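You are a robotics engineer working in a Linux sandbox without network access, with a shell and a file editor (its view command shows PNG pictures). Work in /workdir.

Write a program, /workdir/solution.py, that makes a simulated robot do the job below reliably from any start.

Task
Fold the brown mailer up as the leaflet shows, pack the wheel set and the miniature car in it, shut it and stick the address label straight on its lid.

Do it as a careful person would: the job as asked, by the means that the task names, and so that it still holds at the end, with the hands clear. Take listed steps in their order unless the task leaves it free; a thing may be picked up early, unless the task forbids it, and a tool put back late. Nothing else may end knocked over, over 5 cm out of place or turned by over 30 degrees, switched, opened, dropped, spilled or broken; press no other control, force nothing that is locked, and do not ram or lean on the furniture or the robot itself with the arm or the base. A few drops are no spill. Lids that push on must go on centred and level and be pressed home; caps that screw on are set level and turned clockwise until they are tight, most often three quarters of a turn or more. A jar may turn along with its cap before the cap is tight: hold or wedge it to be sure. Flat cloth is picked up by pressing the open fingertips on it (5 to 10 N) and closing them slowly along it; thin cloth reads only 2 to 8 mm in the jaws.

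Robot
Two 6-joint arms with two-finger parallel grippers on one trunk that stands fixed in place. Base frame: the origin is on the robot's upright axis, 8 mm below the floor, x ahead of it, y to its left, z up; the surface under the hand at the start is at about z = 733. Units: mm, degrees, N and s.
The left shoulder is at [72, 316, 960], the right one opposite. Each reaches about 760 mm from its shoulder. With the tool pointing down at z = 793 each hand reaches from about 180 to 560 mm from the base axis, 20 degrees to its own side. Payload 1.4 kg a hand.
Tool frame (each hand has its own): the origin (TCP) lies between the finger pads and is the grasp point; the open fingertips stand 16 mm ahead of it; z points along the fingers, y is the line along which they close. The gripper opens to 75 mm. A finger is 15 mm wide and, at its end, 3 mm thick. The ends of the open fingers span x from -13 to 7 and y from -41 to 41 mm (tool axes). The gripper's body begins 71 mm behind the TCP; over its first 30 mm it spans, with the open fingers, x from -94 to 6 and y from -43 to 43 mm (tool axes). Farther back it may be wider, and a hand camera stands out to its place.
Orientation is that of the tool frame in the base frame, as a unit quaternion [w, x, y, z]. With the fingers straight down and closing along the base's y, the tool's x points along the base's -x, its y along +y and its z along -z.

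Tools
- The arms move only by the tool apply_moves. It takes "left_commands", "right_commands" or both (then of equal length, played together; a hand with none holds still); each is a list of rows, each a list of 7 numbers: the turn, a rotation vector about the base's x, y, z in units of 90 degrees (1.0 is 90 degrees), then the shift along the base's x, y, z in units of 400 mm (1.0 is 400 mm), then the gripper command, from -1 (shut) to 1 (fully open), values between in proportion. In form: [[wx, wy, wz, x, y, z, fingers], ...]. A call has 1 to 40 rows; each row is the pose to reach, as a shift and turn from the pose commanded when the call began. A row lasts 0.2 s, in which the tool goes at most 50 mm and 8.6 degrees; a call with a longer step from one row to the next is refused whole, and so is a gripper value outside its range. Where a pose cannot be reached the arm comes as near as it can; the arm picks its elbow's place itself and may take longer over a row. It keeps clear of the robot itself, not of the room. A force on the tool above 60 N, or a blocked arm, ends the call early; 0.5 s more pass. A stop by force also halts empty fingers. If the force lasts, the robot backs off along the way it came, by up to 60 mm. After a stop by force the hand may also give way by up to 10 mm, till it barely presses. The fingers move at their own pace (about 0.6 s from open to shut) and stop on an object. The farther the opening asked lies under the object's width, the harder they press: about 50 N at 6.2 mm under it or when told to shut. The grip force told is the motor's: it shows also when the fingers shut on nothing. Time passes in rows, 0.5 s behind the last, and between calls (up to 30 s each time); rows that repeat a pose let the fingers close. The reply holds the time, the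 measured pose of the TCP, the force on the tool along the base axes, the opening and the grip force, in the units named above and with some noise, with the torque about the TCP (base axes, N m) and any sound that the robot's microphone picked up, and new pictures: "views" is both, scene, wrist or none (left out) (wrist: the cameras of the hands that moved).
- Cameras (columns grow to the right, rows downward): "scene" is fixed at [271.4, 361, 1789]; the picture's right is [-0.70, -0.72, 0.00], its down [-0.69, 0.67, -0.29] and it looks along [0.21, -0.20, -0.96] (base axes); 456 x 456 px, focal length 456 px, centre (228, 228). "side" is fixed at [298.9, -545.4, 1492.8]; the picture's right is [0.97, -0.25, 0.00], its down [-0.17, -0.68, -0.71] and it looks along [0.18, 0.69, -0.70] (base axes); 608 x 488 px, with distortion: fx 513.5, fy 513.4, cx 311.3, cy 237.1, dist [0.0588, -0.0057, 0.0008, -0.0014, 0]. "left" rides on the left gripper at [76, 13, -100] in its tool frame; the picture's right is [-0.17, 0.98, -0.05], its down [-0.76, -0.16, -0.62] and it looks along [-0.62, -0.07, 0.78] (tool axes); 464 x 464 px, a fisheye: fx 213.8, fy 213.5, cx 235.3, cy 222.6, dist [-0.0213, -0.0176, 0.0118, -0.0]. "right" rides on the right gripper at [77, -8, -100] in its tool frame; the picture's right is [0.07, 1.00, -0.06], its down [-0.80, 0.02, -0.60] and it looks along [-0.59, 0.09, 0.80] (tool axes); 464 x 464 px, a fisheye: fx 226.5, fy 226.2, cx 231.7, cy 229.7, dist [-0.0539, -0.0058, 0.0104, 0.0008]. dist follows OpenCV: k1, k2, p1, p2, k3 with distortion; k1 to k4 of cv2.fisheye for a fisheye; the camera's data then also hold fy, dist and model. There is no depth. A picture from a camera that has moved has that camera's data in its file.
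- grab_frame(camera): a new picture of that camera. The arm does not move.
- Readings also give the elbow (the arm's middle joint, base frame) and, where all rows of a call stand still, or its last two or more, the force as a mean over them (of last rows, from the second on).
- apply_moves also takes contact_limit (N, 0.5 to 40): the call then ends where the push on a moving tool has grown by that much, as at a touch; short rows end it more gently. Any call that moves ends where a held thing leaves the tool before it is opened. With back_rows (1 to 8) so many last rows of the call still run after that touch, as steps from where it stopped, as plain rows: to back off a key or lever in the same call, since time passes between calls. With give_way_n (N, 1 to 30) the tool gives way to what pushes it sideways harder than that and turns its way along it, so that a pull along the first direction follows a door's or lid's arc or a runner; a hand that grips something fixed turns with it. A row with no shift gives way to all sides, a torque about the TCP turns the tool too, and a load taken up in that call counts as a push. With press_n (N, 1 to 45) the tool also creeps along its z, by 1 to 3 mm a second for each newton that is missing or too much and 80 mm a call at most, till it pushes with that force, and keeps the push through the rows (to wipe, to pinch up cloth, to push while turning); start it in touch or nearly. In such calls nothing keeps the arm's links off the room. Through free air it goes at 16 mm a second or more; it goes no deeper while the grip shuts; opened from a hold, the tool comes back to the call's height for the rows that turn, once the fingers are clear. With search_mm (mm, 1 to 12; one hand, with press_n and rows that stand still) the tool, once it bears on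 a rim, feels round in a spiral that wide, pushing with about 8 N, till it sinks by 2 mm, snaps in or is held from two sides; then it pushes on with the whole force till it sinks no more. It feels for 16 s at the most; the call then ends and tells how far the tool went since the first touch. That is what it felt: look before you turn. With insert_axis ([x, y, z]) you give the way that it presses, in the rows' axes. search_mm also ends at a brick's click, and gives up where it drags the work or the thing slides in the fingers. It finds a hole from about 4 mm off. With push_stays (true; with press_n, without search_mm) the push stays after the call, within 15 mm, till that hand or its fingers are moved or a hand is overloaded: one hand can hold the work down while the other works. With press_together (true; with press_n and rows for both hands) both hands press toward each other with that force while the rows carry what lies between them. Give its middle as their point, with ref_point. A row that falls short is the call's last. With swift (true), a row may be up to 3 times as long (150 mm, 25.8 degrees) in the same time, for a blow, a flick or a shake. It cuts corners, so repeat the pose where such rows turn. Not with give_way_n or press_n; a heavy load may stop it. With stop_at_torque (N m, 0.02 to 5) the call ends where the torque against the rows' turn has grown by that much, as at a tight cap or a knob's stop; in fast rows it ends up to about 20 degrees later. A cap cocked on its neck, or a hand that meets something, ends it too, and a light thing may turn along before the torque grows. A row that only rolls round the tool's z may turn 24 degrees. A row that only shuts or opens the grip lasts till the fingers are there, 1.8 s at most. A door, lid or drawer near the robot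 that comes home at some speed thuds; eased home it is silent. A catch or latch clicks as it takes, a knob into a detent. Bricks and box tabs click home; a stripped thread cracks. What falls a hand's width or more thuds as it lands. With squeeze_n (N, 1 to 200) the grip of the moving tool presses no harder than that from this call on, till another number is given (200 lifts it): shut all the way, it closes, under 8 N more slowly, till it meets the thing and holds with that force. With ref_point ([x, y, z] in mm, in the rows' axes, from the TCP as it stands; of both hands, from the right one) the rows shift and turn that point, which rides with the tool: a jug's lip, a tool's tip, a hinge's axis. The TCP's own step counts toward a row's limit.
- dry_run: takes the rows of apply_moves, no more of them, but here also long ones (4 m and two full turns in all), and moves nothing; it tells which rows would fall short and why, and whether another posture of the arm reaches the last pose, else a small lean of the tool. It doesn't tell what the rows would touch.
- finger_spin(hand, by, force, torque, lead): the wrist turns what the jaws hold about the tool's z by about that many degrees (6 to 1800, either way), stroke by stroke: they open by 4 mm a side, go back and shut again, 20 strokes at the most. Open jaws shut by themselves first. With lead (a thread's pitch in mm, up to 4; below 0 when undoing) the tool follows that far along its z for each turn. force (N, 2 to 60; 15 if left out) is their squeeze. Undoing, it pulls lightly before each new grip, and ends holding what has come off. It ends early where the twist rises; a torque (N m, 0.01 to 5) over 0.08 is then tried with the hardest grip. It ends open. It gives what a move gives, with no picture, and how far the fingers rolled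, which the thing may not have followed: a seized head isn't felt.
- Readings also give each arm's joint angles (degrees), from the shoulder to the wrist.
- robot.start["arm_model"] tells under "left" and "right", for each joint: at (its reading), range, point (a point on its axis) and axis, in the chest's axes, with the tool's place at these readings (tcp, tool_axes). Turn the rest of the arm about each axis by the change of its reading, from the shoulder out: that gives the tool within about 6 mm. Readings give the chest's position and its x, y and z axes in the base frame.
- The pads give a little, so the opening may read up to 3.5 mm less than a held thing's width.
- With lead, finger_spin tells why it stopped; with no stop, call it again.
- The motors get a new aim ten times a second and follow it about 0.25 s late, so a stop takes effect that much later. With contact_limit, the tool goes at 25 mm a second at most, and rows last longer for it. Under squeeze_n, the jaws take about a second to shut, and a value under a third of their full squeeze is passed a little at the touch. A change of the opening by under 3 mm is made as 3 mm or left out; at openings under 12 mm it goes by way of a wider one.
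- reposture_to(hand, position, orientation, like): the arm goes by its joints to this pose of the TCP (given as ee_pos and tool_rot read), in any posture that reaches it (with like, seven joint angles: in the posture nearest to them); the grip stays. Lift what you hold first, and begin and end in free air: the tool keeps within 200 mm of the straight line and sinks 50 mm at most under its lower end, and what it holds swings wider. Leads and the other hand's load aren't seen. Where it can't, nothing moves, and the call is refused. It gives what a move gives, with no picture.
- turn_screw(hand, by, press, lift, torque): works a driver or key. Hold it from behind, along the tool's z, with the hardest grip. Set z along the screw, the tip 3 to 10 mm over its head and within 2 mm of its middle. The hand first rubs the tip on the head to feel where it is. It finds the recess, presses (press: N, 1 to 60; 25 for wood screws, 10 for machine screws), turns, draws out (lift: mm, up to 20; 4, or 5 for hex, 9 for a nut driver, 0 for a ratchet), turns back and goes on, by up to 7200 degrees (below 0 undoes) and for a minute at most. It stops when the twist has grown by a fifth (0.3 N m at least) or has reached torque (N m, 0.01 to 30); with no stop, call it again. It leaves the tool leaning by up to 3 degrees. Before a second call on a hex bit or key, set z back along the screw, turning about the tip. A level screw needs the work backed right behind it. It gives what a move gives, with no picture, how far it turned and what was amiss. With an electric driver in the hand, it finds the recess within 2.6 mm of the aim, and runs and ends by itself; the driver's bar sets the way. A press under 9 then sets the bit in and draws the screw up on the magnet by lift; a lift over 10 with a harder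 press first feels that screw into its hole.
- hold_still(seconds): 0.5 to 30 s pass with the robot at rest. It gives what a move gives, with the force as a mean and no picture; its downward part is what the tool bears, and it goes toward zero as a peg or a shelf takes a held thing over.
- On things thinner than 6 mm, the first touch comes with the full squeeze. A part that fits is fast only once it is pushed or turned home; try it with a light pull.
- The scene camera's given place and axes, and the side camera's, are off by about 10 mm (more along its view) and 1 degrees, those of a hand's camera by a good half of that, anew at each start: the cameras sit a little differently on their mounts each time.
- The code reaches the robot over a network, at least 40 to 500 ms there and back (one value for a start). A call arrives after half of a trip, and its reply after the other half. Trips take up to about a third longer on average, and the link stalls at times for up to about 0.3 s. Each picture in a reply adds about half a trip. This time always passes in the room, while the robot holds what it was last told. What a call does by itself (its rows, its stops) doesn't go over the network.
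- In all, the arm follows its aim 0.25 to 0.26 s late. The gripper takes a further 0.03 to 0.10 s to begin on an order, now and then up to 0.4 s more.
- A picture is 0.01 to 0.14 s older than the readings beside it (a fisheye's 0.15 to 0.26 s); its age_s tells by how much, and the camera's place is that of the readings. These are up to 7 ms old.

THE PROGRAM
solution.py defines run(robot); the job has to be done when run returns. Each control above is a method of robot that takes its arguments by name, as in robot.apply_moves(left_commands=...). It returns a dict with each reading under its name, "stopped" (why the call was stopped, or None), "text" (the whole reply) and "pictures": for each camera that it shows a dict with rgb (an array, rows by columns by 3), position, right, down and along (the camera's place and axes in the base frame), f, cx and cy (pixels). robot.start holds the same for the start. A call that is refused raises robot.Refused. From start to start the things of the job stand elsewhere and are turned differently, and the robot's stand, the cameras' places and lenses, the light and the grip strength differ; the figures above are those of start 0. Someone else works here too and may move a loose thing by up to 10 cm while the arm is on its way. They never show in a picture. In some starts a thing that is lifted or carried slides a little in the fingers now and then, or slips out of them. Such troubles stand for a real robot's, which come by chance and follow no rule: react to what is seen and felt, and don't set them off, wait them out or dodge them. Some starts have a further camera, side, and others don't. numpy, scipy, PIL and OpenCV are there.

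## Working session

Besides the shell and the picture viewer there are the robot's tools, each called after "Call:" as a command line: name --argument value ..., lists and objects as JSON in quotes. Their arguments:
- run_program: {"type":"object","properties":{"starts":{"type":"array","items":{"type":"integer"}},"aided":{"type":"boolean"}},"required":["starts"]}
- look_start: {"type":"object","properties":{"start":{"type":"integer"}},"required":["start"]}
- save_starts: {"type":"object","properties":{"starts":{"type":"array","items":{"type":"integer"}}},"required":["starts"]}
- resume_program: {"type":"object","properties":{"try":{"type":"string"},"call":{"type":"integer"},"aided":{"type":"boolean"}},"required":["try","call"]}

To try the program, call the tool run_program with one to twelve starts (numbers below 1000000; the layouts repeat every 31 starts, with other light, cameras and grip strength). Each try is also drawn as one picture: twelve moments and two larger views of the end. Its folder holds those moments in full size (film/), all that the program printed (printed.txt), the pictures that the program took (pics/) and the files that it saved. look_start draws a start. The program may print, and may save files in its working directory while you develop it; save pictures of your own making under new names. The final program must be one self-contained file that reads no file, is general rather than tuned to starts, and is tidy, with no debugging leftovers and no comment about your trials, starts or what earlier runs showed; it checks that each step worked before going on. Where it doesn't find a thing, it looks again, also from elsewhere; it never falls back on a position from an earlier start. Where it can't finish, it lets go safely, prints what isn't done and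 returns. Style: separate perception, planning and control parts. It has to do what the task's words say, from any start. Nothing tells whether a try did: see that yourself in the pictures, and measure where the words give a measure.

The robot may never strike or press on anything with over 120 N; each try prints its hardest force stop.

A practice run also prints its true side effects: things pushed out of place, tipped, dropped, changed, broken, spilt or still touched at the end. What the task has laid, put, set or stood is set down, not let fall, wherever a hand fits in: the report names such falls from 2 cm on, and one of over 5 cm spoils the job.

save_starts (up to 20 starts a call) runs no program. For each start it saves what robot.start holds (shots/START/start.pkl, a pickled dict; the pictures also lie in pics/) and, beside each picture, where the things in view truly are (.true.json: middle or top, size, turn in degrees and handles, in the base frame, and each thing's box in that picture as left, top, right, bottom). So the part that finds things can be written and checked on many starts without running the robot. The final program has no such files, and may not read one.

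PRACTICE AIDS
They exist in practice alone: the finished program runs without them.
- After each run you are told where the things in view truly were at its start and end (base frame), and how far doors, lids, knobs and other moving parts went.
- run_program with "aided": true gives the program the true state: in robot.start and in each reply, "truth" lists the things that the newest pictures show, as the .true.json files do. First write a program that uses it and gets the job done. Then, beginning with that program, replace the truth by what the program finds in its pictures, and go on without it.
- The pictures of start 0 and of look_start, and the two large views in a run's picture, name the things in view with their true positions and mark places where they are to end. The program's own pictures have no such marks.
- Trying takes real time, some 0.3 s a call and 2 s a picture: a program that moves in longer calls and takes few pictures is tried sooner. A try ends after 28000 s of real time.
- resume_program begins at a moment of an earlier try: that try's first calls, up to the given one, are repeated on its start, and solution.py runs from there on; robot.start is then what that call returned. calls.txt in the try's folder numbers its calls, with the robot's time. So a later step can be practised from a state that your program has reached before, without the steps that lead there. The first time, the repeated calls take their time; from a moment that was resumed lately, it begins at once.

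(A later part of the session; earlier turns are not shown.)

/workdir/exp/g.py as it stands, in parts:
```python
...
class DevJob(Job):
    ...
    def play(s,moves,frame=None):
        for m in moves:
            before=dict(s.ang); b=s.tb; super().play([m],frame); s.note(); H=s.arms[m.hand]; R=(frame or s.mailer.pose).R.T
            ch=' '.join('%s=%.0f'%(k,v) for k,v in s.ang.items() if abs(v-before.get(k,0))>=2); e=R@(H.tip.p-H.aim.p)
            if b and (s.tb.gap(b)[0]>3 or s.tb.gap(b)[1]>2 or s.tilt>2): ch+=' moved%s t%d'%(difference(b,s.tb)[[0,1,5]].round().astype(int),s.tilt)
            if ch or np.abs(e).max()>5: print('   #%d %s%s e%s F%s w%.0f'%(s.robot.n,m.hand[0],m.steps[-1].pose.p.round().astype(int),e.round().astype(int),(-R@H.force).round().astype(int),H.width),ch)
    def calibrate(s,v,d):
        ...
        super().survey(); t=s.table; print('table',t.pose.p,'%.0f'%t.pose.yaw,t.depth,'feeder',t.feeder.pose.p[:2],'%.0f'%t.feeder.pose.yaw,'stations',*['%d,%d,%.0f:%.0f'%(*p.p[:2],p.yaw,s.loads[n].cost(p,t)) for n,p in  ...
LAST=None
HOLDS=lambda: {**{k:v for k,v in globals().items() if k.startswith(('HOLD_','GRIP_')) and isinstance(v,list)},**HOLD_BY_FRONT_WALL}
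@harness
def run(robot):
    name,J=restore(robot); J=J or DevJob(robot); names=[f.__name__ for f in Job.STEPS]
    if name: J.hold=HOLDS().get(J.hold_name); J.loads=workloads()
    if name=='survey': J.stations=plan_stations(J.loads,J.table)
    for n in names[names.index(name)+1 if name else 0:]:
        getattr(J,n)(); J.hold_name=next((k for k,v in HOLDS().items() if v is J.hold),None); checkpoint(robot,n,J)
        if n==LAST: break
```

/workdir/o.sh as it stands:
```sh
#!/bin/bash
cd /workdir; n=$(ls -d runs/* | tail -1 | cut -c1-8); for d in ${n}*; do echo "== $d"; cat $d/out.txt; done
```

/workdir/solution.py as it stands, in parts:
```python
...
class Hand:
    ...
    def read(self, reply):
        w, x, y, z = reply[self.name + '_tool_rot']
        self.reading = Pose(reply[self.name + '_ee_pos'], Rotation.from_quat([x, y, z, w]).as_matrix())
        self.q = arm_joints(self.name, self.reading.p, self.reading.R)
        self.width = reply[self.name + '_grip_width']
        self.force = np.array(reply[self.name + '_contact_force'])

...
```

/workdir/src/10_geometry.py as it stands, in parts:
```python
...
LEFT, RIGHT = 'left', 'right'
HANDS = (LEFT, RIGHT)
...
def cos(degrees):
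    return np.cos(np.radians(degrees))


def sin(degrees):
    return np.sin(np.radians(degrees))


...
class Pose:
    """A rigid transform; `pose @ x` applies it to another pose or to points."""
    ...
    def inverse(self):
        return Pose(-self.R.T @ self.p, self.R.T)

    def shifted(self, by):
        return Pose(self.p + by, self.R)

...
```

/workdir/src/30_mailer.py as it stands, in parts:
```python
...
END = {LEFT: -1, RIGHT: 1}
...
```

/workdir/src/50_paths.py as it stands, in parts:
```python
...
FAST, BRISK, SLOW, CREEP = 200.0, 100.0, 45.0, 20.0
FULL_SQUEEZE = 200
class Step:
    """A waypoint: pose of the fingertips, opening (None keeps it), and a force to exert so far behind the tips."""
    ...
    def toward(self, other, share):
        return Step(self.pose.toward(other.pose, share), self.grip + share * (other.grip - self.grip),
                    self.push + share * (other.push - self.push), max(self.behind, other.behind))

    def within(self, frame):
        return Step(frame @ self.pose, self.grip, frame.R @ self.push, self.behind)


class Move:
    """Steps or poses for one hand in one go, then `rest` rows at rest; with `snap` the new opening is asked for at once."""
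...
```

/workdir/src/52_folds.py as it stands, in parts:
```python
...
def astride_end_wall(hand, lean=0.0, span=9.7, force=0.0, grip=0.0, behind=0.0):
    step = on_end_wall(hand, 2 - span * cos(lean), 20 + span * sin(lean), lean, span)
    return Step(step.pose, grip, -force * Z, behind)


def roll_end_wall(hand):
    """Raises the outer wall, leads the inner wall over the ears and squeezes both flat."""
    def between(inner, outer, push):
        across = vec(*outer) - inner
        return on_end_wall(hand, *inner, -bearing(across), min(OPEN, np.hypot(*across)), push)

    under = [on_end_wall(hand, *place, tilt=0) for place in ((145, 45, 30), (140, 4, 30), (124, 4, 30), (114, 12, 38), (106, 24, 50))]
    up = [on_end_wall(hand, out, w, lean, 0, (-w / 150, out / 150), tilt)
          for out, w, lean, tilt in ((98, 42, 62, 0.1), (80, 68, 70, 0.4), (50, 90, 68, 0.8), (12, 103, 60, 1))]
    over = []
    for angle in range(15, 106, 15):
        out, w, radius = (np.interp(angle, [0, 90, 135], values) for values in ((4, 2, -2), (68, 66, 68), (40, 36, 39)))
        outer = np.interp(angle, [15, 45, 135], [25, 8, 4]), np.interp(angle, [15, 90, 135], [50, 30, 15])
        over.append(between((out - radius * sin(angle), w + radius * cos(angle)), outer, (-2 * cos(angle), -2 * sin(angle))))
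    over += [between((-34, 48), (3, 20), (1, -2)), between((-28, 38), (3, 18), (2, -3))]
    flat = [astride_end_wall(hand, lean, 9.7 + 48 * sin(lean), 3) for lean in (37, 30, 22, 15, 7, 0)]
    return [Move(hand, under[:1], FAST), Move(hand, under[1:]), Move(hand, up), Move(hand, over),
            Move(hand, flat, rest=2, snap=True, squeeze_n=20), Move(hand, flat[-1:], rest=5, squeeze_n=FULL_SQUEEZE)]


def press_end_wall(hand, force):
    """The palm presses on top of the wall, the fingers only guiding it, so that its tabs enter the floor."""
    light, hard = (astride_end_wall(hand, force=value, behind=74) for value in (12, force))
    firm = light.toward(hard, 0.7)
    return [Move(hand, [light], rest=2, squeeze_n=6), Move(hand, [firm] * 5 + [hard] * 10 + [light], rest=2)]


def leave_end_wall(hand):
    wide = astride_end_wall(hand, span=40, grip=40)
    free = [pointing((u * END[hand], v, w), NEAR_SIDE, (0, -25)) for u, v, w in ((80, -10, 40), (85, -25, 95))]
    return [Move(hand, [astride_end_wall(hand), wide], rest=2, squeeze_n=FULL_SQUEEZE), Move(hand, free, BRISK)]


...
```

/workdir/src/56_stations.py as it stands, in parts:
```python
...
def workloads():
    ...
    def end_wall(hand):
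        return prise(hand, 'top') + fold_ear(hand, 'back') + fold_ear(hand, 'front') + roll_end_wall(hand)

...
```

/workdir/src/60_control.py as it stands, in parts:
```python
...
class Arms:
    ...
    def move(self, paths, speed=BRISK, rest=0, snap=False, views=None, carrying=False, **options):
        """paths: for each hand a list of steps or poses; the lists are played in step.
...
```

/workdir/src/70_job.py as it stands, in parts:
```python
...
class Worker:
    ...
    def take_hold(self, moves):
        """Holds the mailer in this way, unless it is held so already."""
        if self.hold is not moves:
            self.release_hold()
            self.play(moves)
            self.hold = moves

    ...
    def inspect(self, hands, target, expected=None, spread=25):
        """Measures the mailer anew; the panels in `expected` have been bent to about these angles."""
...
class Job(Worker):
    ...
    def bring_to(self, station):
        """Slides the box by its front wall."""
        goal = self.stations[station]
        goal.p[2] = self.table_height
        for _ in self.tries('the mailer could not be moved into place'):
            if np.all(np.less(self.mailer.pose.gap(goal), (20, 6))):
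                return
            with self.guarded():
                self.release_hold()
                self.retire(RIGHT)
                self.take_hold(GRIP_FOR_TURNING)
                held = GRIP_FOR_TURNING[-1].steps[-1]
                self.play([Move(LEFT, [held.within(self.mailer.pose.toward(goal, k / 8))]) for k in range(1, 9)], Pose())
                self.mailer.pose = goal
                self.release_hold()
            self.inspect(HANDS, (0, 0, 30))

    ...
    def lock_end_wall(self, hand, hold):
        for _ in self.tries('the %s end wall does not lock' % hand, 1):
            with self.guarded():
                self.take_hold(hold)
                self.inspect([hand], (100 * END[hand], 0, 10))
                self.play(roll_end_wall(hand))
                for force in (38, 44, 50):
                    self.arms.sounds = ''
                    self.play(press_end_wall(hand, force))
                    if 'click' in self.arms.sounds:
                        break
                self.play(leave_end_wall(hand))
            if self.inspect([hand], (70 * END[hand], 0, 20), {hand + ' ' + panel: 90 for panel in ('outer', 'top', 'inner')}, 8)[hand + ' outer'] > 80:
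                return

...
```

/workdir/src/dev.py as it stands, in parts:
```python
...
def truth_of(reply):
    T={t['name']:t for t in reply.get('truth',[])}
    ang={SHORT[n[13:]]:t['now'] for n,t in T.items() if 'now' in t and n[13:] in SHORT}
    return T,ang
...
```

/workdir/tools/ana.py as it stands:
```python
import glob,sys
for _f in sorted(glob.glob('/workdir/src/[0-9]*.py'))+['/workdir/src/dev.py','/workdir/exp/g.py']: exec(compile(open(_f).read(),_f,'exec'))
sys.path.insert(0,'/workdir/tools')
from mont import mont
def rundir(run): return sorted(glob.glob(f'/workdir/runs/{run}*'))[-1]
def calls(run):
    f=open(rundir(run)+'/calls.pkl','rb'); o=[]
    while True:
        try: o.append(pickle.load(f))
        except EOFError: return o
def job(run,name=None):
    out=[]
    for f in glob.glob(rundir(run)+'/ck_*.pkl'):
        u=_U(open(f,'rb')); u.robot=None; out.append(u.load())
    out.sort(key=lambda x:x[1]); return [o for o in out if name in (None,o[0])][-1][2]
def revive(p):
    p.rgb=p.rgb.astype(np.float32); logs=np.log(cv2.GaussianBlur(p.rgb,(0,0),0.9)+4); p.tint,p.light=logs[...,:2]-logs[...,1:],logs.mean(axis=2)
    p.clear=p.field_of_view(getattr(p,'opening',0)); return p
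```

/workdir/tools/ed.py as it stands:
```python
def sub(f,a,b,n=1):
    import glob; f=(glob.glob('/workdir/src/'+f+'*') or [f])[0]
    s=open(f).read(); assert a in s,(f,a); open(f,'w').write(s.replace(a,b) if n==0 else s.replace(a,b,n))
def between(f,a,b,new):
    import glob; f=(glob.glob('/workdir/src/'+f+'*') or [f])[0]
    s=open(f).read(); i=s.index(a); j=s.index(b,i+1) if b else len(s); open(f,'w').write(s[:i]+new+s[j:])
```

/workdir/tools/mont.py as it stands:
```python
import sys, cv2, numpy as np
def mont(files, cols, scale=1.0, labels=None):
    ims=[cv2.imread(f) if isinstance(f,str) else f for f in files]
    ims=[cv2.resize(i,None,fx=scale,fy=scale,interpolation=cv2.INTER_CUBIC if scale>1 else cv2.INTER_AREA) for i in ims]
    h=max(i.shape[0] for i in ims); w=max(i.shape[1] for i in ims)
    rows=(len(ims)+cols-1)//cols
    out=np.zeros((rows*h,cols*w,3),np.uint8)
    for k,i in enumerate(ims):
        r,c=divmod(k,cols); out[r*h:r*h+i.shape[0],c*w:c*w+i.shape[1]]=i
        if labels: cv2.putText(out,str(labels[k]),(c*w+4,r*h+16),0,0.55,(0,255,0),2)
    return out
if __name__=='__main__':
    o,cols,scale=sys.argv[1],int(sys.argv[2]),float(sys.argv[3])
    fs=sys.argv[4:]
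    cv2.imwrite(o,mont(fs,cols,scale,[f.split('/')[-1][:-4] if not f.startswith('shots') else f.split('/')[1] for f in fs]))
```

Call:
resume_program --try "065_start4" --call 132 --aided true

```text
start 4: the program ran to its end; ended at 326 s after 0 calls; force stops 0; side effects: swap box is still touched; picture: runs/066_start4/film.png
truly, at the start (base frame, mm): brown mailer middle [443.0, -83.0, 720.0], turned 84.0 degrees; wheel set middle [380.0, 141.0, 727.0], turned -25.0 degrees; brown mailer inside top [439.0, -83.0, 722.0], turned 84.0 degrees; miniature car middle [541.0, 326.0, 728.0], turned 157.0 degrees; address label middle [382.0, -356.0, 794.0], turned -125.0 degrees; brown mailer left lid wing middle [264.0, -165.0, 720.0], turned to 0.0 degrees (shut 90.0, open 0.0); brown mailer left back ear middle [348.0, -182.0, 720.0], turned to 0.0 degrees (shut 90.0, open 0.0); brown mailer lid middle [275.0, -65.0, 720.0], turned to -0.0 degrees (shut 90.0, open 0.0); brown mailer back wall middle [358.0, -74.0, 720.0], turned to -0.0 degrees (shut 90.0, open 0.0); brown mailer right lid wing middle [286.0, 35.0, 720.0], turned to 0.0 degrees (shut 90.0, open 0.0); brown mailer left outer wall middle [430.0, -203.0, 720.0], turned to -0.0 degrees (shut 90.0, open 0.0); brown mailer tuck flap middle [196.0, -56.0, 720.0], turned to -0.0 degrees (shut 90.0, open 0.0); brown mailer left wall top middle [426.0, -237.0, 720.0], turned to 0.0 degrees (shut 90.0, open 0.0); brown mailer left inner wall middle [422.0, -271.0, 720.0], turned to 0.0 degrees (shut 90.0, open 0.0); brown mailer right back ear middle [372.0, 34.0, 720.0], turned to 0.0 degrees (shut 90.0, open 0.0); label feeder middle [417.0, -381.0, 756.0], turned -125.0 degrees
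truly, at the end (base frame, mm): brown mailer middle [429.0, 0.0, 720.0], turned 12.0 degrees; wheel set middle [626.0, 186.0, 727.0], turned -11.0 degrees; brown mailer inside top [428.0, 4.0, 722.0], turned 12.0 degrees; miniature car middle [541.0, 326.0, 728.0], turned 157.0 degrees; address label middle [382.0, -356.0, 794.0], turned -125.0 degrees; brown mailer back wall middle [417.0, 57.0, 752.0], turned to 82.9 degrees (shut 90.0, open 0.0); brown mailer left back ear middle [310.0, 41.0, 749.0], turned to -18.3 degrees (shut 90.0, open 0.0); brown mailer left outer wall middle [312.0, -25.0, 720.0], turned to 0.0 degrees (shut 90.0, open 0.0); brown mailer front wall middle [441.0, -54.0, 751.0], turned to 85.4 degrees (shut 90.0, open 0.0); brown mailer left front ear middle [336.0, -82.0, 750.0], turned to -12.7 degrees (shut 90.0, open 0.0); brown mailer left wall top middle [278.0, -32.0, 720.0], turned to 0.0 degrees (shut 90.0, open 0.0); brown mailer left lid wing middle [317.0, 46.0, 834.0], turned to 0.1 degrees (shut 90.0, open 0.0); brown mailer lid middle [414.0, 67.0, 834.0], turned to -0.7 degrees (shut 90.0, open 0.0); brown mailer left inner wall middle [244.0, -40.0, 720.0], turned to -0.0 degrees (shut 90.0, open 0.0); brown mailer right back ear middle [520.0, 86.0, 749.0], turned to -18.3 degrees (shut 90.0, open 0.0); brown mailer right outer wall middle [546.0, 26.0, 720.0], turned to 0.0 degrees (shut 90.0, open 0.0)
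truly, parts that move: brown mailer left lid wing turns from 90 (shut) to 0 (open) degrees: 0 at the start, 0 to 0.1 on the way, 0.1 at the end; brown mailer left back ear turns from 90 (shut) to 0 (open) degrees: 0 at the start, -40.7 to 0 on the way, -18.3 at the end; brown mailer lid turns from 90 (shut) to 0 (open) degrees: -0 at the start, -2.7 to 3.7 on the way, -0.7 at the end; brown mailer back wall turns from 90 (shut) to 0 (open) degrees: -0 at the start, -0 to 150.2 on the way, 82.9 at the end; brown mailer right lid wing turns from 90 (shut) to 0 (open) degrees: 0 at the start, 0 to 0.1 on the way, 0.1 at the end; brown mailer left outer wall turns from 90 (shut) to 0 (open) degrees: -0 at the start, -0 to -0 on the way, 0 at the end; brown mailer tuck flap turns from 90 (shut) to 0 (open) degrees: -0 at the start, -57.6 to 45.1 on the way, -14.3 at the end; brown mailer left wall top turns from 90 (shut) to 0 (open) degrees: 0 at the start, 0 to 0.1 on the way, 0 at the end
```

```bash
cd /workdir && ./o.sh | cut -c1-200
```

```text
== runs/066_start4
resumed fold_front_wall 065_start4 0.30
File "solution.py", line 1208, in workloads | File "solution.py", line 1199, in end_wall | File "solution.py", line 859, in prise | KeyError: 'top'
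```

```bash
cd /workdir && sed -i "s/prise(hand, 'top')/prise(hand, 'inner')/" src/56_stations.py && cat > tools/lint.py <<'EOF'
import ast,builtins,sys,symtable
src=open('/workdir/solution.py').read(); G={}; exec(compile(src,'solution.py','exec'),G); G['workloads']()
def walk(t):
    for s in t.get_symbols():
        if s.is_global() and s.is_referenced() and s.get_name() not in G and not hasattr(builtins,s.get_name()): print('UNDEFINED',s.get_name(),'in',t.get_name())
    for c in t.get_children(): walk(c)
walk(symtable.symtable(src,'s','exec'))
T=ast.parse(src); defined={n.name for n in ast.walk(T) if isinstance(n,ast.FunctionDef)}|{n.attr for n in ast.walk(T) if isinstance(n,ast.Attribute) and isinstance(n.ctx,ast.Store)}|{n.id for n in ast.walk(T) if isinstance(n,ast.Name) and isinstance(n.ctx,ast.Store)}
for n in ast.walk(T):
    if isinstance(n,ast.Attribute) and isinstance(n.value,ast.Name) and n.value.id=='self' and n.attr not in defined: print('NO ATTR',n.attr,n.lineno)
EOF
cat > mk.sh <<'EOF'
#!/bin/bash
cd /workdir; cat src/[0-9]*.py src/dev.py "$@" > solution.py; python3 tools/lint.py
EOF
./mk.sh exp/g.py
```

```text
UNDEFINED y in top
UNDEFINED z in top
UNDEFINED v in top
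UNDEFINED w in top
UNDEFINED hand in top
```

Call:
resume_program --try "065_start4" --call 132 --aided true

```text
start 4: the program ran to its end; ended at 613 s after 120 calls; force stops 0; side effects: swap box left inner is still touched; picture: runs/067_start4/film.png
truly, at the start (base frame, mm): brown mailer middle [443.0, -83.0, 720.0], turned 84.0 degrees; wheel set middle [380.0, 141.0, 727.0], turned -25.0 degrees; brown mailer inside top [439.0, -83.0, 722.0], turned 84.0 degrees; miniature car middle [541.0, 326.0, 728.0], turned 157.0 degrees; address label middle [382.0, -356.0, 794.0], turned -125.0 degrees; brown mailer left lid wing middle [264.0, -165.0, 720.0], turned to 0.0 degrees (shut 90.0, open 0.0); brown mailer left back ear middle [348.0, -182.0, 720.0], turned to 0.0 degrees (shut 90.0, open 0.0); brown mailer lid middle [275.0, -65.0, 720.0], turned to -0.0 degrees (shut 90.0, open 0.0); brown mailer back wall middle [358.0, -74.0, 720.0], turned to -0.0 degrees (shut 90.0, open 0.0); brown mailer right lid wing middle [286.0, 35.0, 720.0], turned to 0.0 degrees (shut 90.0, open 0.0); brown mailer left outer wall middle [430.0, -203.0, 720.0], turned to -0.0 degrees (shut 90.0, open 0.0); brown mailer tuck flap middle [196.0, -56.0, 720.0], turned to -0.0 degrees (shut 90.0, open 0.0); brown mailer left wall top middle [426.0, -237.0, 720.0], turned to 0.0 degrees (shut 90.0, open 0.0); brown mailer left inner wall middle [422.0, -271.0, 720.0], turned to 0.0 degrees (shut 90.0, open 0.0); brown mailer right back ear middle [372.0, 34.0, 720.0], turned to 0.0 degrees (shut 90.0, open 0.0); label feeder middle [417.0, -381.0, 756.0], turned -125.0 degrees
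truly, at the end (base frame, mm): brown mailer middle [449.0, -32.0, 720.0], turned -87.0 degrees; wheel set middle [626.0, 186.0, 727.0], turned -11.0 degrees; brown mailer inside top [453.0, -32.0, 722.0], turned -87.0 degrees; miniature car middle [541.0, 326.0, 728.0], turned 157.0 degrees; address label middle [382.0, -356.0, 794.0], turned -125.0 degrees; brown mailer left inner wall middle [441.0, 126.0, 751.0], turned to 89.6 degrees (shut 90.0, open 0.0); brown mailer left wall top middle [441.0, 122.0, 720.0], turned to 0.1 degrees (shut 90.0, open 0.0); brown mailer left outer wall middle [443.0, 87.0, 720.0], turned to -0.0 degrees (shut 90.0, open 0.0); brown mailer left front ear middle [406.0, 54.0, 755.0], turned to 81.1 degrees (shut 90.0, open 0.0); brown mailer left back ear middle [476.0, 58.0, 751.0], turned to 81.2 degrees (shut 90.0, open 0.0); brown mailer left lid wing middle [502.0, 71.0, 835.0], turned to 0.1 degrees (shut 90.0, open 0.0); brown mailer front wall middle [387.0, -36.0, 750.0], turned to 74.6 degrees (shut 90.0, open 0.0); brown mailer right lid wing middle [512.0, -129.0, 835.0], turned to 0.0 degrees (shut 90.0, open 0.0); brown mailer back wall middle [504.0, -30.0, 752.0], turned to 87.8 degrees (shut 90.0, open 0.0); brown mailer lid middle [507.0, -29.0, 835.0], turned to 0.0 degrees (shut 90.0, open 0.0); brown mailer right front ear middle [415.0, -121.0, 755.0], turned to 86.0 degrees (shut 90.0, open 0.0)
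truly, parts that move: brown mailer left lid wing turns from 90 (shut) to 0 (open) degrees: 0 at the start, 0 to 0.1 on the way, 0.1 at the end; brown mailer left back ear turns from 90 (shut) to 0 (open) degrees: 0 at the start, -18.3 to 166.8 on the way, 81.2 at the end; brown mailer lid turns from 90 (shut) to 0 (open) degrees: -0 at the start, -1.1 to -0 on the way, 0 at the end; brown mailer back wall turns from 90 (shut) to 0 (open) degrees: -0 at the start, -0 to 92.6 on the way, 87.8 at the end; brown mailer right lid wing turns from 90 (shut) to 0 (open) degrees: 0 at the start, 0 to 0 on the way, 0 at the end; brown mailer left outer wall turns from 90 (shut) to 0 (open) degrees: -0 at the start, -0.2 to 90.4 on the way, -0 at the end; brown mailer tuck flap turns from 90 (shut) to 0 (open) degrees: -0 at the start, -14.8 to -0 on the way, -14.8 at the end; brown mailer left wall top turns from 90 (shut) to 0 (open) degrees: 0 at the start, 0 to 89.1 on the way, 0.1 at the end
```

```bash
cd /workdir && ./o.sh | cut -c1-200
```

```text
== runs/067_start4
resumed fold_front_wall 065_start4 0.30
   #138 l[-30 -54  32] e[-1  0 -2] F[ 1 -1  0] w2 F=91
   #140 l[390 -48 753] e[ 1 -1 -2] F[-2  2 -2] w2  moved[  1   3 -12] t0
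   #141 l[379 -35 753] e[ 0 -2 -1] F[-2  4 -1] w2  moved[ -1   4 -13] t0
   #142 l[370 -20 753] e[ 1  0 -2] F[-2  3 -2] w2  moved[  0   6 -13] t0
   #143 l[364  -3 753] e[-1 -1 -2] F[-2  3 -1] w2  moved[ -4   2 -12] t0
   #144 l[360  15 753] e[-2  0 -2] F[-1  2 -1] w2  moved[ -5   4 -13] t0
   #145 l[359  34 753] e[-2 -1 -2] F[ 2 -1 -3] w2  moved[ -3   3 -13] t0
   #146 l[361  52 753] e[ 0  0 -2] F[-4  3  0] w2  moved[ -5   3 -13] t0
   #147 l[366  70 753] e[-2  1 -2] F[ 0  2 -1] w2  moved[ -7  -1 -13] t0
 #150 fit 238/394 [-1.   0.2 -0.1]
 #155 fit 176/243 [ 1.1  1.3 -0.1]
   #161 l[-173    0   28] e[ 3 -2 -4] F[  2   0 -32] w69 lT=3 lI=47
   #162 l[-182    0   12] e[ 2 -5 -5] F[  3  -2 -29] w73 lT=0 lI=15
 #165 fit 138/229 [-0.1  0.7 -0.1] lI=14(15)
   #168 l[-94  17  16] e[ 0 -1 -1] F[ 1 -2  0] w0 lbe=88
   #169 l[-50  40  16] e[2 9 7] F[ 0  0 -1] w0 lbe=167 B=72
   #170 l[-94  17  16] e[0 1 1] F[ 0  0 -1] w0 lbe=97
   #174 l[-94 -17  16] e[-1 -6 -2] F[2 3 0] w0 F=90 lfe=86
   #175 l[-50 -40  16] e[-3 -7 -3] F[ 1 -2  1] w0 F=75 lfe=172
   #176 l[-94 -17  16] e[ 0 -1 -1] F[1 1 0] w0 lfe=101
 #178 fit 150/231 [-0.3 -0.3 -0.1] F=84(75) lbe=94(97) lfe=96(101)
== checkpoint fold_left_ears call 178 t=420
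   #181 l[-64   0  59] e[0 1 0] F[ -1   0 -10] w34 B=78 F=83
   #182 l[-64   0  53] e[0 1 1] F[ 0  0 -9] w18 B=83 F=88
   #183 l[-64   0  98] e[1 0 0] F[ 0 -1  1] w19 F=86 lfe=101
 #190 fit 143/245 [ 0.8  0.3 -0.2] F=76(86)
   #192 l[-194   -8   24] e[-5  3 -1] F[ 0  1 -2] w0 lT=5 lI=29
   #193 l[-100   30  103] e[0 1 2] F[1 0 1] w0 lO=72 lT=8 lI=34
   #194 l[-76  30  28] e[-4  3  2] F[ 0  1 -1] w37 lbe=94 lO=90 lT=69 lI=79 lfe=95
   #195 l[-85  30  20] e[6 3 7] F[ 2  4 -6] w20 lbe=90 lT=89 lI=75 lfe=89
   #196 l[-85  30  20] e[6 3 7] F[ 6  5 -9] w18 lT=81 lI=85
   #197 l[-85  30  20] e[5 4 7] F[  2   4 -14] w19 
   #198 l[-85  30  20] e[5 4 6] F[  1   6 -16] w19 
   #199 l[-85  30  20] e[5 4 6] F[  2   5 -16] w19 
   #200 l[-85  30  20] e[4 3 0] F[  0   1 -10] w19 lT=78 lI=91
   #203 l[-70  30  20] e[1 1 1] F[ 0  1 -1] w40 lT=69 lI=109
 #205 fit 142/223 [-0.2  0.5 -0.4] lfe=101(90) lO=89(90) lT=95(69) lI=94(109)
== checkpoint roll_left_wall call 205 t=491
   #208 r[230 -40 150] e[ 0 -1 -1] F[0 1 1] w0 lO=51 lT=47 lI=64
   #209 l[-85 -20  90] e[1 0 0] F[ 1  2 -1] w36 lbe=88
   #210 l[-85  -5  35] e[0 4 3] F[ 0 -1  0] w36 lbe=80 lO=28 lT=54 lI=71 lfe=83 moved[25 25  5] t22
   #211 l[-85  -5  35] e[0 4 3] F[-1  0  0] w2 lO=-0 lT=36 lI=54 F=78 lfe=81 moved[ 44 -13  -5] t0
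   #212 l[-85  -5  35] e[1 5 0] F[ 0 -1 -9] w2 lT=8 lI=82
 #213 fit 105/190 [ 0.7 -4.4  1.6] lfe=89(81) lO=92(-0) lT=69(8) lI=109(82)
   #219 r[173   0  28] e[-4 -2 -4] F[ -3   0 -32] w69 rI=49
   #220 r[182   0  12] e[-2 -5 -5] F[ -4  -2 -29] w74 rI=16 rT=0
 #223 fit 138/229 [ 0.7  0.2 -0.1] rI=16(16)
   #225 r[111  99  16] e[ 2 -1 -5] F[-1 -3  0] w0 
   #226 r[94 17 16] e[ 1 -1 -2] F[-1 -1  1] w0 rbe=87
   #227 r[50 40 16] e[0 9 7] F[0 2 0] w0 B=70 rbe=167
   #228 r[94 17 16] e[0 1 0] F[-1  3 -2] w0 rbe=95
   #232 r[ 94 -17  16] e[ 3 -4 -1] F[-1  1  0] w0 rfe=81 F=88
   #233 r[ 50 -40  16] e[ 4 -6 -3] F[-2 -2  1] w0 rfe=172 F=76
   #234 r[ 94 -17  16] e[ 0 -1 -2] F[ 0 -2  1] w0 rfe=101
 #236 fit 146/225 [ 1.8 -0.1 -0.2] rbe=94(95) rfe=96(101)
== checkpoint fold_right_ears call 236 t=565
 #237 fit 148/197 [ 0.9  0.4 -0.2]
   #239 r[194  -8  24] e[13 16 33] F[ -6   4 -16] w0 
   #241 r[76 30 28] e[-2 -5 -2] F[ 0  3 -5] w37 rbe=106
   #242 r[85 30 20] e[-5 -3  5] F[ -1   9 -10] w2 B=81 rbe=97 rfe=99 F=74 moved[0 8 3] t0
   #244 r[85 30 20] e[-2 -8 -6] F[  2   2 -10] w3 B=93 rbe=92 rfe=92
   #245 r[85 30 20] e[-2 -8 -7] F[  0   4 -15] w3 
   #246 r[85 30 20] e[-2 -8 -7] F[  1   3 -15] w3 
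   #247 r[85 30 20] e[-2 -8 -8] F[ -1   3 -15] w3 
   #248 r[85 30 20] e[-2 -8 -8] F[  1   3 -13] w3 
   #249 r[85 30 20] e[-2 -8 -8] F[  1   3 -13] w3 
   #250 r[70 30 20] e[0 1 1] F[-1 -1 -1] w40 B=88 rfe=86
 #252 fit 74/228 [83.7 -2.8  1.2] B=70(88) rfe=101(86) rO=43(0) rT=97(0) rI=96(16)
File "solution.py", line 1832, in roll_right_wall | File "solution.py", line 1835, in lock_end_wall | File "solution.py", line 1526, in tries | <run_path>.Failure: the right end wall does not lock
```

```bash
cd /workdir && sed -i "s/if s.is_global() and/if t.get_name()!='top' and s.is_global() and/" tools/lint.py && cat > tools/tl.py <<'EOF'
exec(open('/workdir/tools/ana.py').read())
C=calls(sys.argv[1]); o=int(sys.argv[2]); keys=sys.argv[5:]
for i in range(int(sys.argv[3]),int(sys.argv[4])+1):
    r=C[i-o][2]; a=truth_of(r)[1]; print('#%d'%i,*['%s=%.1f'%(k,a[k]) for k in keys if k in a],*['w%.1f'%r[k+'_grip_width'] for k in keys if k in HANDS and k+'_grip_width' in r],end='; ')
print()
EOF
python3 tools/tl.py 067 132 194 207 lO lT lI B F left; python3 tools/tl.py 067 132 138 170 B; python3 - <<'EOF'
exec(open('/workdir/tools/ana.py').read())
C=calls('067'); ims=[C[i-132][2]['pictures']['left']['rgb'][60:330,80:400,::-1].copy() for i in (190,205)]
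cv2.imwrite('v/a.png',mont(ims,2,2))
EOF
```

```text
#194 lO=89.7 lT=69.0 lI=78.9 B=83.2 F=85.5 w37.1; #195 lO=89.1 lT=89.1 lI=75.2 B=83.6 F=85.4 w20.5; #196 lO=90.4 lT=81.1 lI=85.2 B=83.6 F=85.4 w18.5; #197 lO=89.6 lT=82.3 lI=84.2 B=83.6 F=85.4 w19.3; #198 lO=89.8 lT=81.1 lI=85.9 B=83.6 F=85.4 w19.1; #199 lO=89.8 lT=80.8 lI=86.2 B=83.6 F=85.4 w19.1; #200 lO=89.1 lT=78.2 lI=91.3 B=83.6 F=85.4 w18.9; #201 lO=89.1 lT=78.1 lI=91.4 B=83.6 F=85.4 w18.9; #202 lO=89.1 lT=78.2 lI=91.4 B=83.6 F=85.4 w19.1; #203 lO=89.8 lT=69.4 lI=109.2 B=83.6 F=85.3 w40.1; #204 lO=89.8 lT=69.4 lI=109.2 B=83.6 F=85.3 w40.1; #205 lO=89.8 lI=109.1 B=83.6 F=85.3 w0.0; #206 lI=109.1 B=83.6 F=85.3 w0.0; #207 lI=63.7 B=83.6 F=85.3 w0.0; 
#138 B=81.8; #139 B=81.8; #140 B=80.0; #141 B=78.4; #142 B=77.3; #143 B=76.2; #144 B=75.3; #145 B=74.9; #146 B=74.7; #147 B=74.4; #148 B=74.4; #149 B=74.4; #150; #151; #152 B=74.4; #153 B=74.4; #154 B=74.4; #155 B=74.4; #156; #157; #158; #159; #160; #161; #162; #163; #164; #165 B=74.4; #166; #167 B=74.4; #168; #169 B=71.9; #170 B=71.9; 
```

View /workdir/v/a.png

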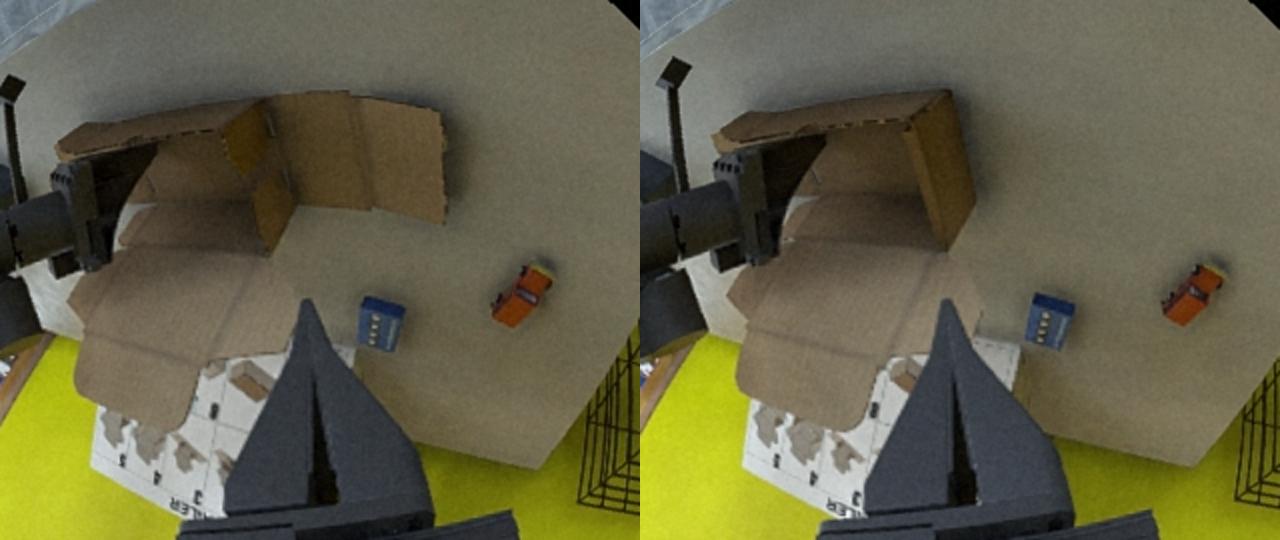

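```bash
cd /workdir && python3 - <<'EOF'
exec(open('tools/ed.py').read())
sub('52_','''            Move(hand, flat, rest=2, snap=True, squeeze_n=20), Move(hand, flat[-1:], rest=5, squeeze_n=FULL_SQUEEZE)]
''','''            Move(hand, flat, rest=2, snap=True, squeeze_n=20)]


def flatten_end_wall(hand):
    """The tabs jam on the floor unless the fingers draw the inner wall upward as they squeeze it."""
    low = astride_end_wall(hand, force=3)
    return [Move(hand, [low, Step(low.pose.shifted(8 * Z), 0, 4 * Z)], rest=3, squeeze_n=FULL_SQUEEZE)]
''')
sub('52_','leads the inner wall over the ears and squeezes both flat.','and leads the inner wall down over the ears.')
sub('70_','''                for force in (38, 44, 50):
                    self.arms.sounds = ''
                    self.play(press_end_wall(hand, force))
''','''                self.arms.sounds = ''
                for force in (38, 44, 50):
                    self.play(flatten_end_wall(hand) + press_end_wall(hand, force))
''')
sub('70_',"""                self.play([Move(LEFT, [held.within(self.mailer.pose.toward(goal, k / 8))]) for k in range(1, 9)], Pose())
""","""                self.arms.move({LEFT: [held.within(self.mailer.pose.toward(goal, k / 8)) for k in range(1, 9)]}, BRISK, rest=1)
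""")
sub('70_',"8)[hand + ' outer'] > 80:","8)[hand + ' outer'] > 80 and 'click' in self.arms.sounds:")
sub('exp/g.py',"if ch or np.abs(e).max()>5:","if (ch and s.verbose) or 'moved' in ch or np.abs(e).max()>10:")
sub('exp/g.py',"        getattr(J,n)();","        J.verbose=n in VERBOSE; getattr(J,n)();")
sub('exp/g.py',"LAST=None","LAST=None\nVERBOSE='roll_left_wall roll_right_wall pack crease_lid shut'.split()")
EOF
./mk.sh exp/g.py
```

```text
(no output)
```

Call:
resume_program --try "067_start4" --call 178 --aided true

```text
start 4: the program ran to its end; ended at 496 s after 29 calls; force stops 0; side effects: swap box is still touched; picture: runs/068_start4/film.png
truly, at the start (base frame, mm): brown mailer middle [443.0, -83.0, 720.0], turned 84.0 degrees; wheel set middle [380.0, 141.0, 727.0], turned -25.0 degrees; brown mailer inside top [439.0, -83.0, 722.0], turned 84.0 degrees; miniature car middle [541.0, 326.0, 728.0], turned 157.0 degrees; address label middle [382.0, -356.0, 794.0], turned -125.0 degrees; brown mailer left lid wing middle [264.0, -165.0, 720.0], turned to 0.0 degrees (shut 90.0, open 0.0); brown mailer left back ear middle [348.0, -182.0, 720.0], turned to 0.0 degrees (shut 90.0, open 0.0); brown mailer lid middle [275.0, -65.0, 720.0], turned to -0.0 degrees (shut 90.0, open 0.0); brown mailer back wall middle [358.0, -74.0, 720.0], turned to -0.0 degrees (shut 90.0, open 0.0); brown mailer right lid wing middle [286.0, 35.0, 720.0], turned to 0.0 degrees (shut 90.0, open 0.0); brown mailer left outer wall middle [430.0, -203.0, 720.0], turned to -0.0 degrees (shut 90.0, open 0.0); brown mailer tuck flap middle [196.0, -56.0, 720.0], turned to -0.0 degrees (shut 90.0, open 0.0); brown mailer left wall top middle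 [426.0, -237.0, 720.0], turned to 0.0 degrees (shut 90.0, open 0.0); brown mailer left inner wall middle [422.0, -271.0, 720.0], turned to 0.0 degrees (shut 90.0, open 0.0); brown mailer right back ear middle [372.0, 34.0, 720.0], turned to 0.0 degrees (shut 90.0, open 0.0); label feeder middle [417.0, -381.0, 756.0], turned -125.0 degrees
truly, at the end (base frame, mm): brown mailer middle [423.0, 39.0, 720.0], turned -90.0 degrees; wheel set middle [626.0, 186.0, 727.0], turned -11.0 degrees; brown mailer inside top [427.0, 39.0, 722.0], turned -90.0 degrees; miniature car middle [541.0, 326.0, 728.0], turned 157.0 degrees; address label middle [382.0, -356.0, 794.0], turned -125.0 degrees; brown mailer front wall middle [367.0, 38.0, 751.0], turned to 85.4 degrees (shut 90.0, open 0.0); brown mailer right front ear middle [363.0, -70.0, 750.0], turned to -12.7 degrees (shut 90.0, open 0.0); brown mailer right outer wall middle [424.0, -81.0, 721.0], turned to 0.7 degrees (shut 90.0, open 0.0); brown mailer back wall middle [480.0, 39.0, 752.0], turned to 83.1 degrees (shut 90.0, open 0.0); brown mailer right back ear middle [488.0, -68.0, 749.0], turned to -18.2 degrees (shut 90.0, open 0.0); brown mailer right wall top middle [424.0, -116.0, 721.0], turned to -0.1 degrees (shut 90.0, open 0.0); brown mailer left front ear middle [390.0, 123.0, 752.0], turned to 89.5 degrees (shut 90.0, open 0.0); brown mailer right inner wall middle [424.0, -150.0, 721.0], turned to 0.1 degrees (shut 90.0, open 0.0); brown mailer right lid wing middle [492.0, -61.0, 834.0], turned to 0.0 degrees (shut 90.0, open 0.0); brown mailer lid middle [491.0, 39.0, 834.0], turned to -0.8 degrees (shut 90.0, open 0.0); brown mailer left back ear middle [456.0, 124.0, 753.0], turned to 88.4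 degrees (shut 90.0, open 0.0)
truly, parts that move: brown mailer left lid wing turns from 90 (shut) to 0 (open) degrees: 0 at the start, 0 to 0.1 on the way, 0.1 at the end; brown mailer left back ear turns from 90 (shut) to 0 (open) degrees: 0 at the start, -18.3 to 166.8 on the way, 88.4 at the end; brown mailer lid turns from 90 (shut) to 0 (open) degrees: -0 at the start, -1.1 to -0 on the way, -0.8 at the end; brown mailer back wall turns from 90 (shut) to 0 (open) degrees: -0 at the start, -0 to 83.2 on the way, 83.1 at the end; brown mailer right lid wing turns from 90 (shut) to 0 (open) degrees: 0 at the start, 0 to 0 on the way, 0 at the end; brown mailer left outer wall turns from 90 (shut) to 0 (open) degrees: -0 at the start, -0.1 to 90.4 on the way, 51.5 at the end; brown mailer tuck flap turns from 90 (shut) to 0 (open) degrees: -0 at the start, -14.8 to -0 on the way, -14.8 at the end; brown mailer left wall top turns from 90 (shut) to 0 (open) degrees: 0 at the start, 0 to 61.7 on the way, 35.1 at the end
```

```bash
cd /workdir && ./o.sh | cut -c1-200
```

```text
== runs/068_start4
resumed fold_left_ears 067_start4 0.30
   #181 l[-64   0  59] e[0 1 0] F[-1  1 -8] w34 B=78 F=82
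   #182 l[-64   0  53] e[0 1 1] F[ 0 -1 -9] w18 B=83 F=88
   #183 l[-64   0  98] e[ 1  0 -1] F[ 1 -1  3] w19 F=86 lfe=101
 #190 fit 157/255 [ 0.7  0.3 -0.1] F=76(86)
   #192 l[-194   -8   24] e[-5  4  0] F[ 0 -1 -2] w0 lT=5 lI=29
   #193 l[-100   30  103] e[0 0 1] F[ 3 -2  1] w0 lO=72 lT=8 lI=34
   #194 l[-76  30  28] e[-4  4  2] F[ 1  2 -5] w37 lbe=95 lO=90 lT=38 lI=109 lfe=96
   #195 l[-85  30  20] e[1 3 4] F[ 0  0 -3] w8 lbe=90 lT=58 lI=121 lfe=90
   #205 l[-70  30  20] e[-1  4  4] F[ 1  0 -1] w40 lT=48 lI=100
   #206 l[-85 -25  95] e[-1 -1 -3] F[1 2 2] w40 lO=52 lT=35 lI=70
 #207 fit 7/223 [-14.3  24.   42. ] lbe=97(88) lfe=101(90) lO=92(52) lT=88(35) lI=90(70)
File "solution.py", line 1829, in roll_left_wall | File "solution.py", line 1841, in lock_end_wall | File "solution.py", line 1532, in tries | <run_path>.Failure: the left end wall does not lock
```

```bash
cd /workdir && cat > exp/x.py <<'EOF'
def tab(s,h,tag):
    a=s.ang; k=h[0]; O,T,I=a[k+'O'],a[k+'T'],a[k+'I']; H=s.arms[h]; P=s.mailer.pose.inverse()@H.tip
    print('#%d'%s.robot.n,tag,'O%.0f T%.0f I%.0f tab u%.1f h%.1f'%(O,T,I,88.3+63.1*cos(O)+6.7*cos(O+T)+65.4*cos(O+T+I),1.5+63.1*sin(O)+6.7*sin(O+T)+65.4*sin(O+T+I)-1.5*abs(cos(O+T+I))),'B%.0f F%.0f w%.1f'%(a['B'],a['F'],H.width),P.p.round().astype(int),'%.0f'%np.degrees(np.arctan2(P.R[1,2],-P.R[2,2])),(-s.mailer.pose.R.T@H.force).round().astype(int))
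EOF
cat > exp/x1.py <<'EOF'
VERBOSE=[]; LAST='roll_left_wall'
def lock(s,h,hold):
    s.take_hold(hold); s.inspect([h],(100*END[h],0,10))
    def go(tag,*a,**k): s.play([Move(h,*a,**k)]); tab(s,h,tag)
    s.play(roll_end_wall(h)[:-1]); tab(s,h,'V')
    A=lambda span,F=0,grip=None,up=0,lean=0: (lambda st: Step(st.pose.shifted(up*Z),st.grip,st.push,st.behind))(astride_end_wall(h,lean,span,F,span if grip is None else grip,74))
    go('upright',[A(34,3,lean=30),A(30,3,lean=20),A(28,3,lean=10),A(28,3)],rest=2)
    go('p10',[A(28,10)],rest=3); go('p20',[A(28,20)],rest=20); go('p3',[A(28,3)],rest=3)
    go('close',[A(9.7,3,0)],rest=6,snap=True,squeeze_n=10)
    for up in (2,4,6,8): go('up%d'%up,[A(9.7,0,0,up)],rest=3)
    s.arms.sounds=''
    for F in (10,20,30): go('p%d'%F,[A(9.7,F,0)],rest=3,squeeze_n=6)
    for F in (38,44,50):
        if 'click' in s.arms.sounds: break
        s.play(press_end_wall(h,F)); tab(s,h,'P%d'%F)
    s.play(leave_end_wall(h)); tab(s,h,'left')
DevJob.lock_end_wall=lock
EOF
./mk.sh exp/g.py exp/x.py exp/x1.py; python3 tools/tl.py 068 178 194 205 lO lT lI B left
```

```text
#194 lO=90.3 lT=38.0 lI=109.0 B=82.9 w37.1; #195 lO=90.4 lT=58.3 lI=121.2 B=83.0 w8.5; #196 lO=90.4 lT=58.5 lI=121.0 B=83.0 w8.5; #197 lO=90.4 lT=59.0 lI=120.5 B=83.0 w8.5; #198 lO=90.4 lT=60.3 lI=119.3 B=83.0 w8.5; #199 lO=90.4 lT=59.7 lI=119.8 B=83.0 w8.5; #200 lO=90.4 lT=60.1 lI=119.5 B=83.0 w8.5; #201 lO=90.4 lT=61.0 lI=118.7 B=83.0 w8.5; #202 lO=90.4 lT=60.3 lI=119.3 B=83.0 w8.5; #203 lO=90.4 lT=60.5 lI=119.2 B=83.0 w8.5; #204 lO=90.3 lT=61.7 lI=118.0 B=83.0 w8.6; #205 lO=88.5 lT=48.5 lI=100.2 B=83.0 w40.1; 
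```

Call:
resume_program --try "067_start4" --call 178 --aided true

```text
start 4: the program ran to its end; ended at 485 s after 30 calls; force stops 0; side effects: swap box is still touched; swap box front is still touched; picture: runs/069_start4/film.png
truly, at the start (base frame, mm): brown mailer middle [443.0, -83.0, 720.0], turned 84.0 degrees; wheel set middle [380.0, 141.0, 727.0], turned -25.0 degrees; brown mailer inside top [439.0, -83.0, 722.0], turned 84.0 degrees; miniature car middle [541.0, 326.0, 728.0], turned 157.0 degrees; address label middle [382.0, -356.0, 794.0], turned -125.0 degrees; brown mailer left lid wing middle [264.0, -165.0, 720.0], turned to 0.0 degrees (shut 90.0, open 0.0); brown mailer left back ear middle [348.0, -182.0, 720.0], turned to 0.0 degrees (shut 90.0, open 0.0); brown mailer lid middle [275.0, -65.0, 720.0], turned to -0.0 degrees (shut 90.0, open 0.0); brown mailer back wall middle [358.0, -74.0, 720.0], turned to -0.0 degrees (shut 90.0, open 0.0); brown mailer right lid wing middle [286.0, 35.0, 720.0], turned to 0.0 degrees (shut 90.0, open 0.0); brown mailer left outer wall middle [430.0, -203.0, 720.0], turned to -0.0 degrees (shut 90.0, open 0.0); brown mailer tuck flap middle [196.0, -56.0, 720.0], turned to -0.0 degrees (shut 90.0, open 0.0); brown mailer left wall top middle [426.0, -237.0, 720.0], turned to 0.0 degrees (shut 90.0, open 0.0); brown mailer left inner wall middle [422.0, -271.0, 720.0], turned to 0.0 degrees (shut 90.0, open 0.0); brown mailer right back ear middle [372.0, 34.0, 720.0], turned to 0.0 degrees (shut 90.0, open 0.0); label feeder middle [417.0, -381.0, 756.0], turned -125.0 degrees
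truly, at the end (base frame, mm): brown mailer middle [421.0, 40.0, 720.0], turned -88.0 degrees; wheel set middle [626.0, 186.0, 727.0], turned -11.0 degrees; brown mailer inside top [425.0, 40.0, 722.0], turned -88.0 degrees; miniature car middle [541.0, 326.0, 728.0], turned 157.0 degrees; address label middle [382.0, -356.0, 794.0], turned -125.0 degrees; brown mailer left wall top middle [418.0, 125.0, 784.0], turned to 82.7 degrees (shut 90.0, open 0.0); brown mailer front wall middle [366.0, 38.0, 751.0], turned to 87.9 degrees (shut 90.0, open 0.0); brown mailer right front ear middle [364.0, -70.0, 750.0], turned to -12.7 degrees (shut 90.0, open 0.0); brown mailer left front ear middle [387.0, 124.0, 751.0], turned to 89.5 degrees (shut 90.0, open 0.0); brown mailer right outer wall middle [424.0, -80.0, 720.0], turned to 0.0 degrees (shut 90.0, open 0.0); brown mailer left inner wall middle [418.0, 121.0, 753.0], turned to 96.6 degrees (shut 90.0, open 0.0); brown mailer left outer wall middle [418.0, 128.0, 752.0], turned to 89.6 degrees (shut 90.0, open 0.0); brown mailer left lid wing middle [475.0, 142.0, 835.0], turned to 0.1 degrees (shut 90.0, open 0.0); brown mailer back wall middle [475.0, 42.0, 752.0], turned to 88.1 degrees (shut 90.0, open 0.0); brown mailer left back ear middle [449.0, 126.0, 751.0], turned to 89.5 degrees (shut 90.0, open 0.0); brown mailer right back ear middle [486.0, -65.0, 750.0], turned to -18.2 degrees (shut 90.0, open 0.0)
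truly, parts that move: brown mailer left lid wing turns from 90 (shut) to 0 (open) degrees: 0 at the start, 0 to 0.1 on the way, 0.1 at the end; brown mailer left back ear turns from 90 (shut) to 0 (open) degrees: 0 at the start, 0 to 99.1 on the way, 89.5 at the end; brown mailer lid turns from 90 (shut) to 0 (open) degrees: -0 at the start, -1.1 to -0 on the way, -0.8 at the end; brown mailer back wall turns from 90 (shut) to 0 (open) degrees: -0 at the start, -0 to 88.1 on the way, 88.1 at the end; brown mailer right lid wing turns from 90 (shut) to 0 (open) degrees: 0 at the start, 0 to 0 on the way, 0 at the end; brown mailer left outer wall turns from 90 (shut) to 0 (open) degrees: -0 at the start, -0 to 90.1 on the way, 89.6 at the end; brown mailer tuck flap turns from 90 (shut) to 0 (open) degrees: -0 at the start, -14.8 to -0 on the way, -14.8 at the end; brown mailer left wall top turns from 90 (shut) to 0 (open) degrees: 0 at the start, 0 to 91.6 on the way, 82.7 at the end
```

```bash
cd /workdir && ./o.sh | cut -c1-200
```

```text
== runs/069_start4
resumed fold_left_ears 067_start4 0.30
 #190 fit 148/246 [ 0.7  0.4 -0.1] F=76(86)
#194 V O90 T85 I63 tab u46.7 h9.3 B83 F86 w37.1 [-79  33  30] 53 [ 0  1 -3]
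#195 upright O89 T90 I70 tab u59.3 h3.2 B84 F85 w27.7 [-76  32  21] 47 [ 1  1 -3]
#196 p10 O89 T90 I72 tab u62.4 h2.0 B84 F85 w27.7 [-76  29  17] 47 [ 0  0 -8]
#197 p20 O89 T92 I71 tab u62.4 h1.9 B84 F85 w27.7 [-76  29  16] 46 [ -1   1 -20]
#198 p3 O89 T92 I71 tab u61.8 h2.1 B84 F85 w27.7 [-77  29  16] 47 [ 0  0 -1]
#199 close O89 T88 I77 tab u64.6 h1.7 B84 F85 w23.8 [-79  29  16] 46 [-2 -1 -2]
#200 up2 O89 T86 I80 tab u65.7 h1.7 B84 F85 w22.7 [-80  28  17] 46 [-2 -1  1]
#201 up4 O89 T81 I86 tab u67.9 h1.7 B84 F85 w20.9 [-82  26  17] 46 [1 1 0]
#202 up6 O90 T74 I98 tab u72.4 h1.7 B84 F85 w16.7 [-83  24  17] 46 [1 1 0]
#203 up8 O90 T70 I106 tab u76.9 h1.6 B84 F85 w13.3 [-87  23  18] 45 [-1 -2  8]
#204 p10 O90 T73 I108 tab u82.1 h1.2 B84 F85 w9.4 [-86  23  17] 45 [  0   3 -13]
#205 heard: click, click
#205 p20 O90 T81 I100 tab u82.1 h0.3 B88 F88 w9.4 [-85  23  16] 45 [  0   2 -23]
   #206 l[-85  30  20] e[ -1 -10  -9] F[  0   2 -30] w9 
#206 p30 O90 T83 I98 tab u82.1 h0.1 B88 F88 w9.4 [-87  20  11] 45 [  0   2 -30]
#208 left O90 T83 I97 tab u80.8 h0.1 B88 F88 w40.3 [-86 -25  92] 25 [1 1 1]
== checkpoint roll_left_wall call 208 t=485
```

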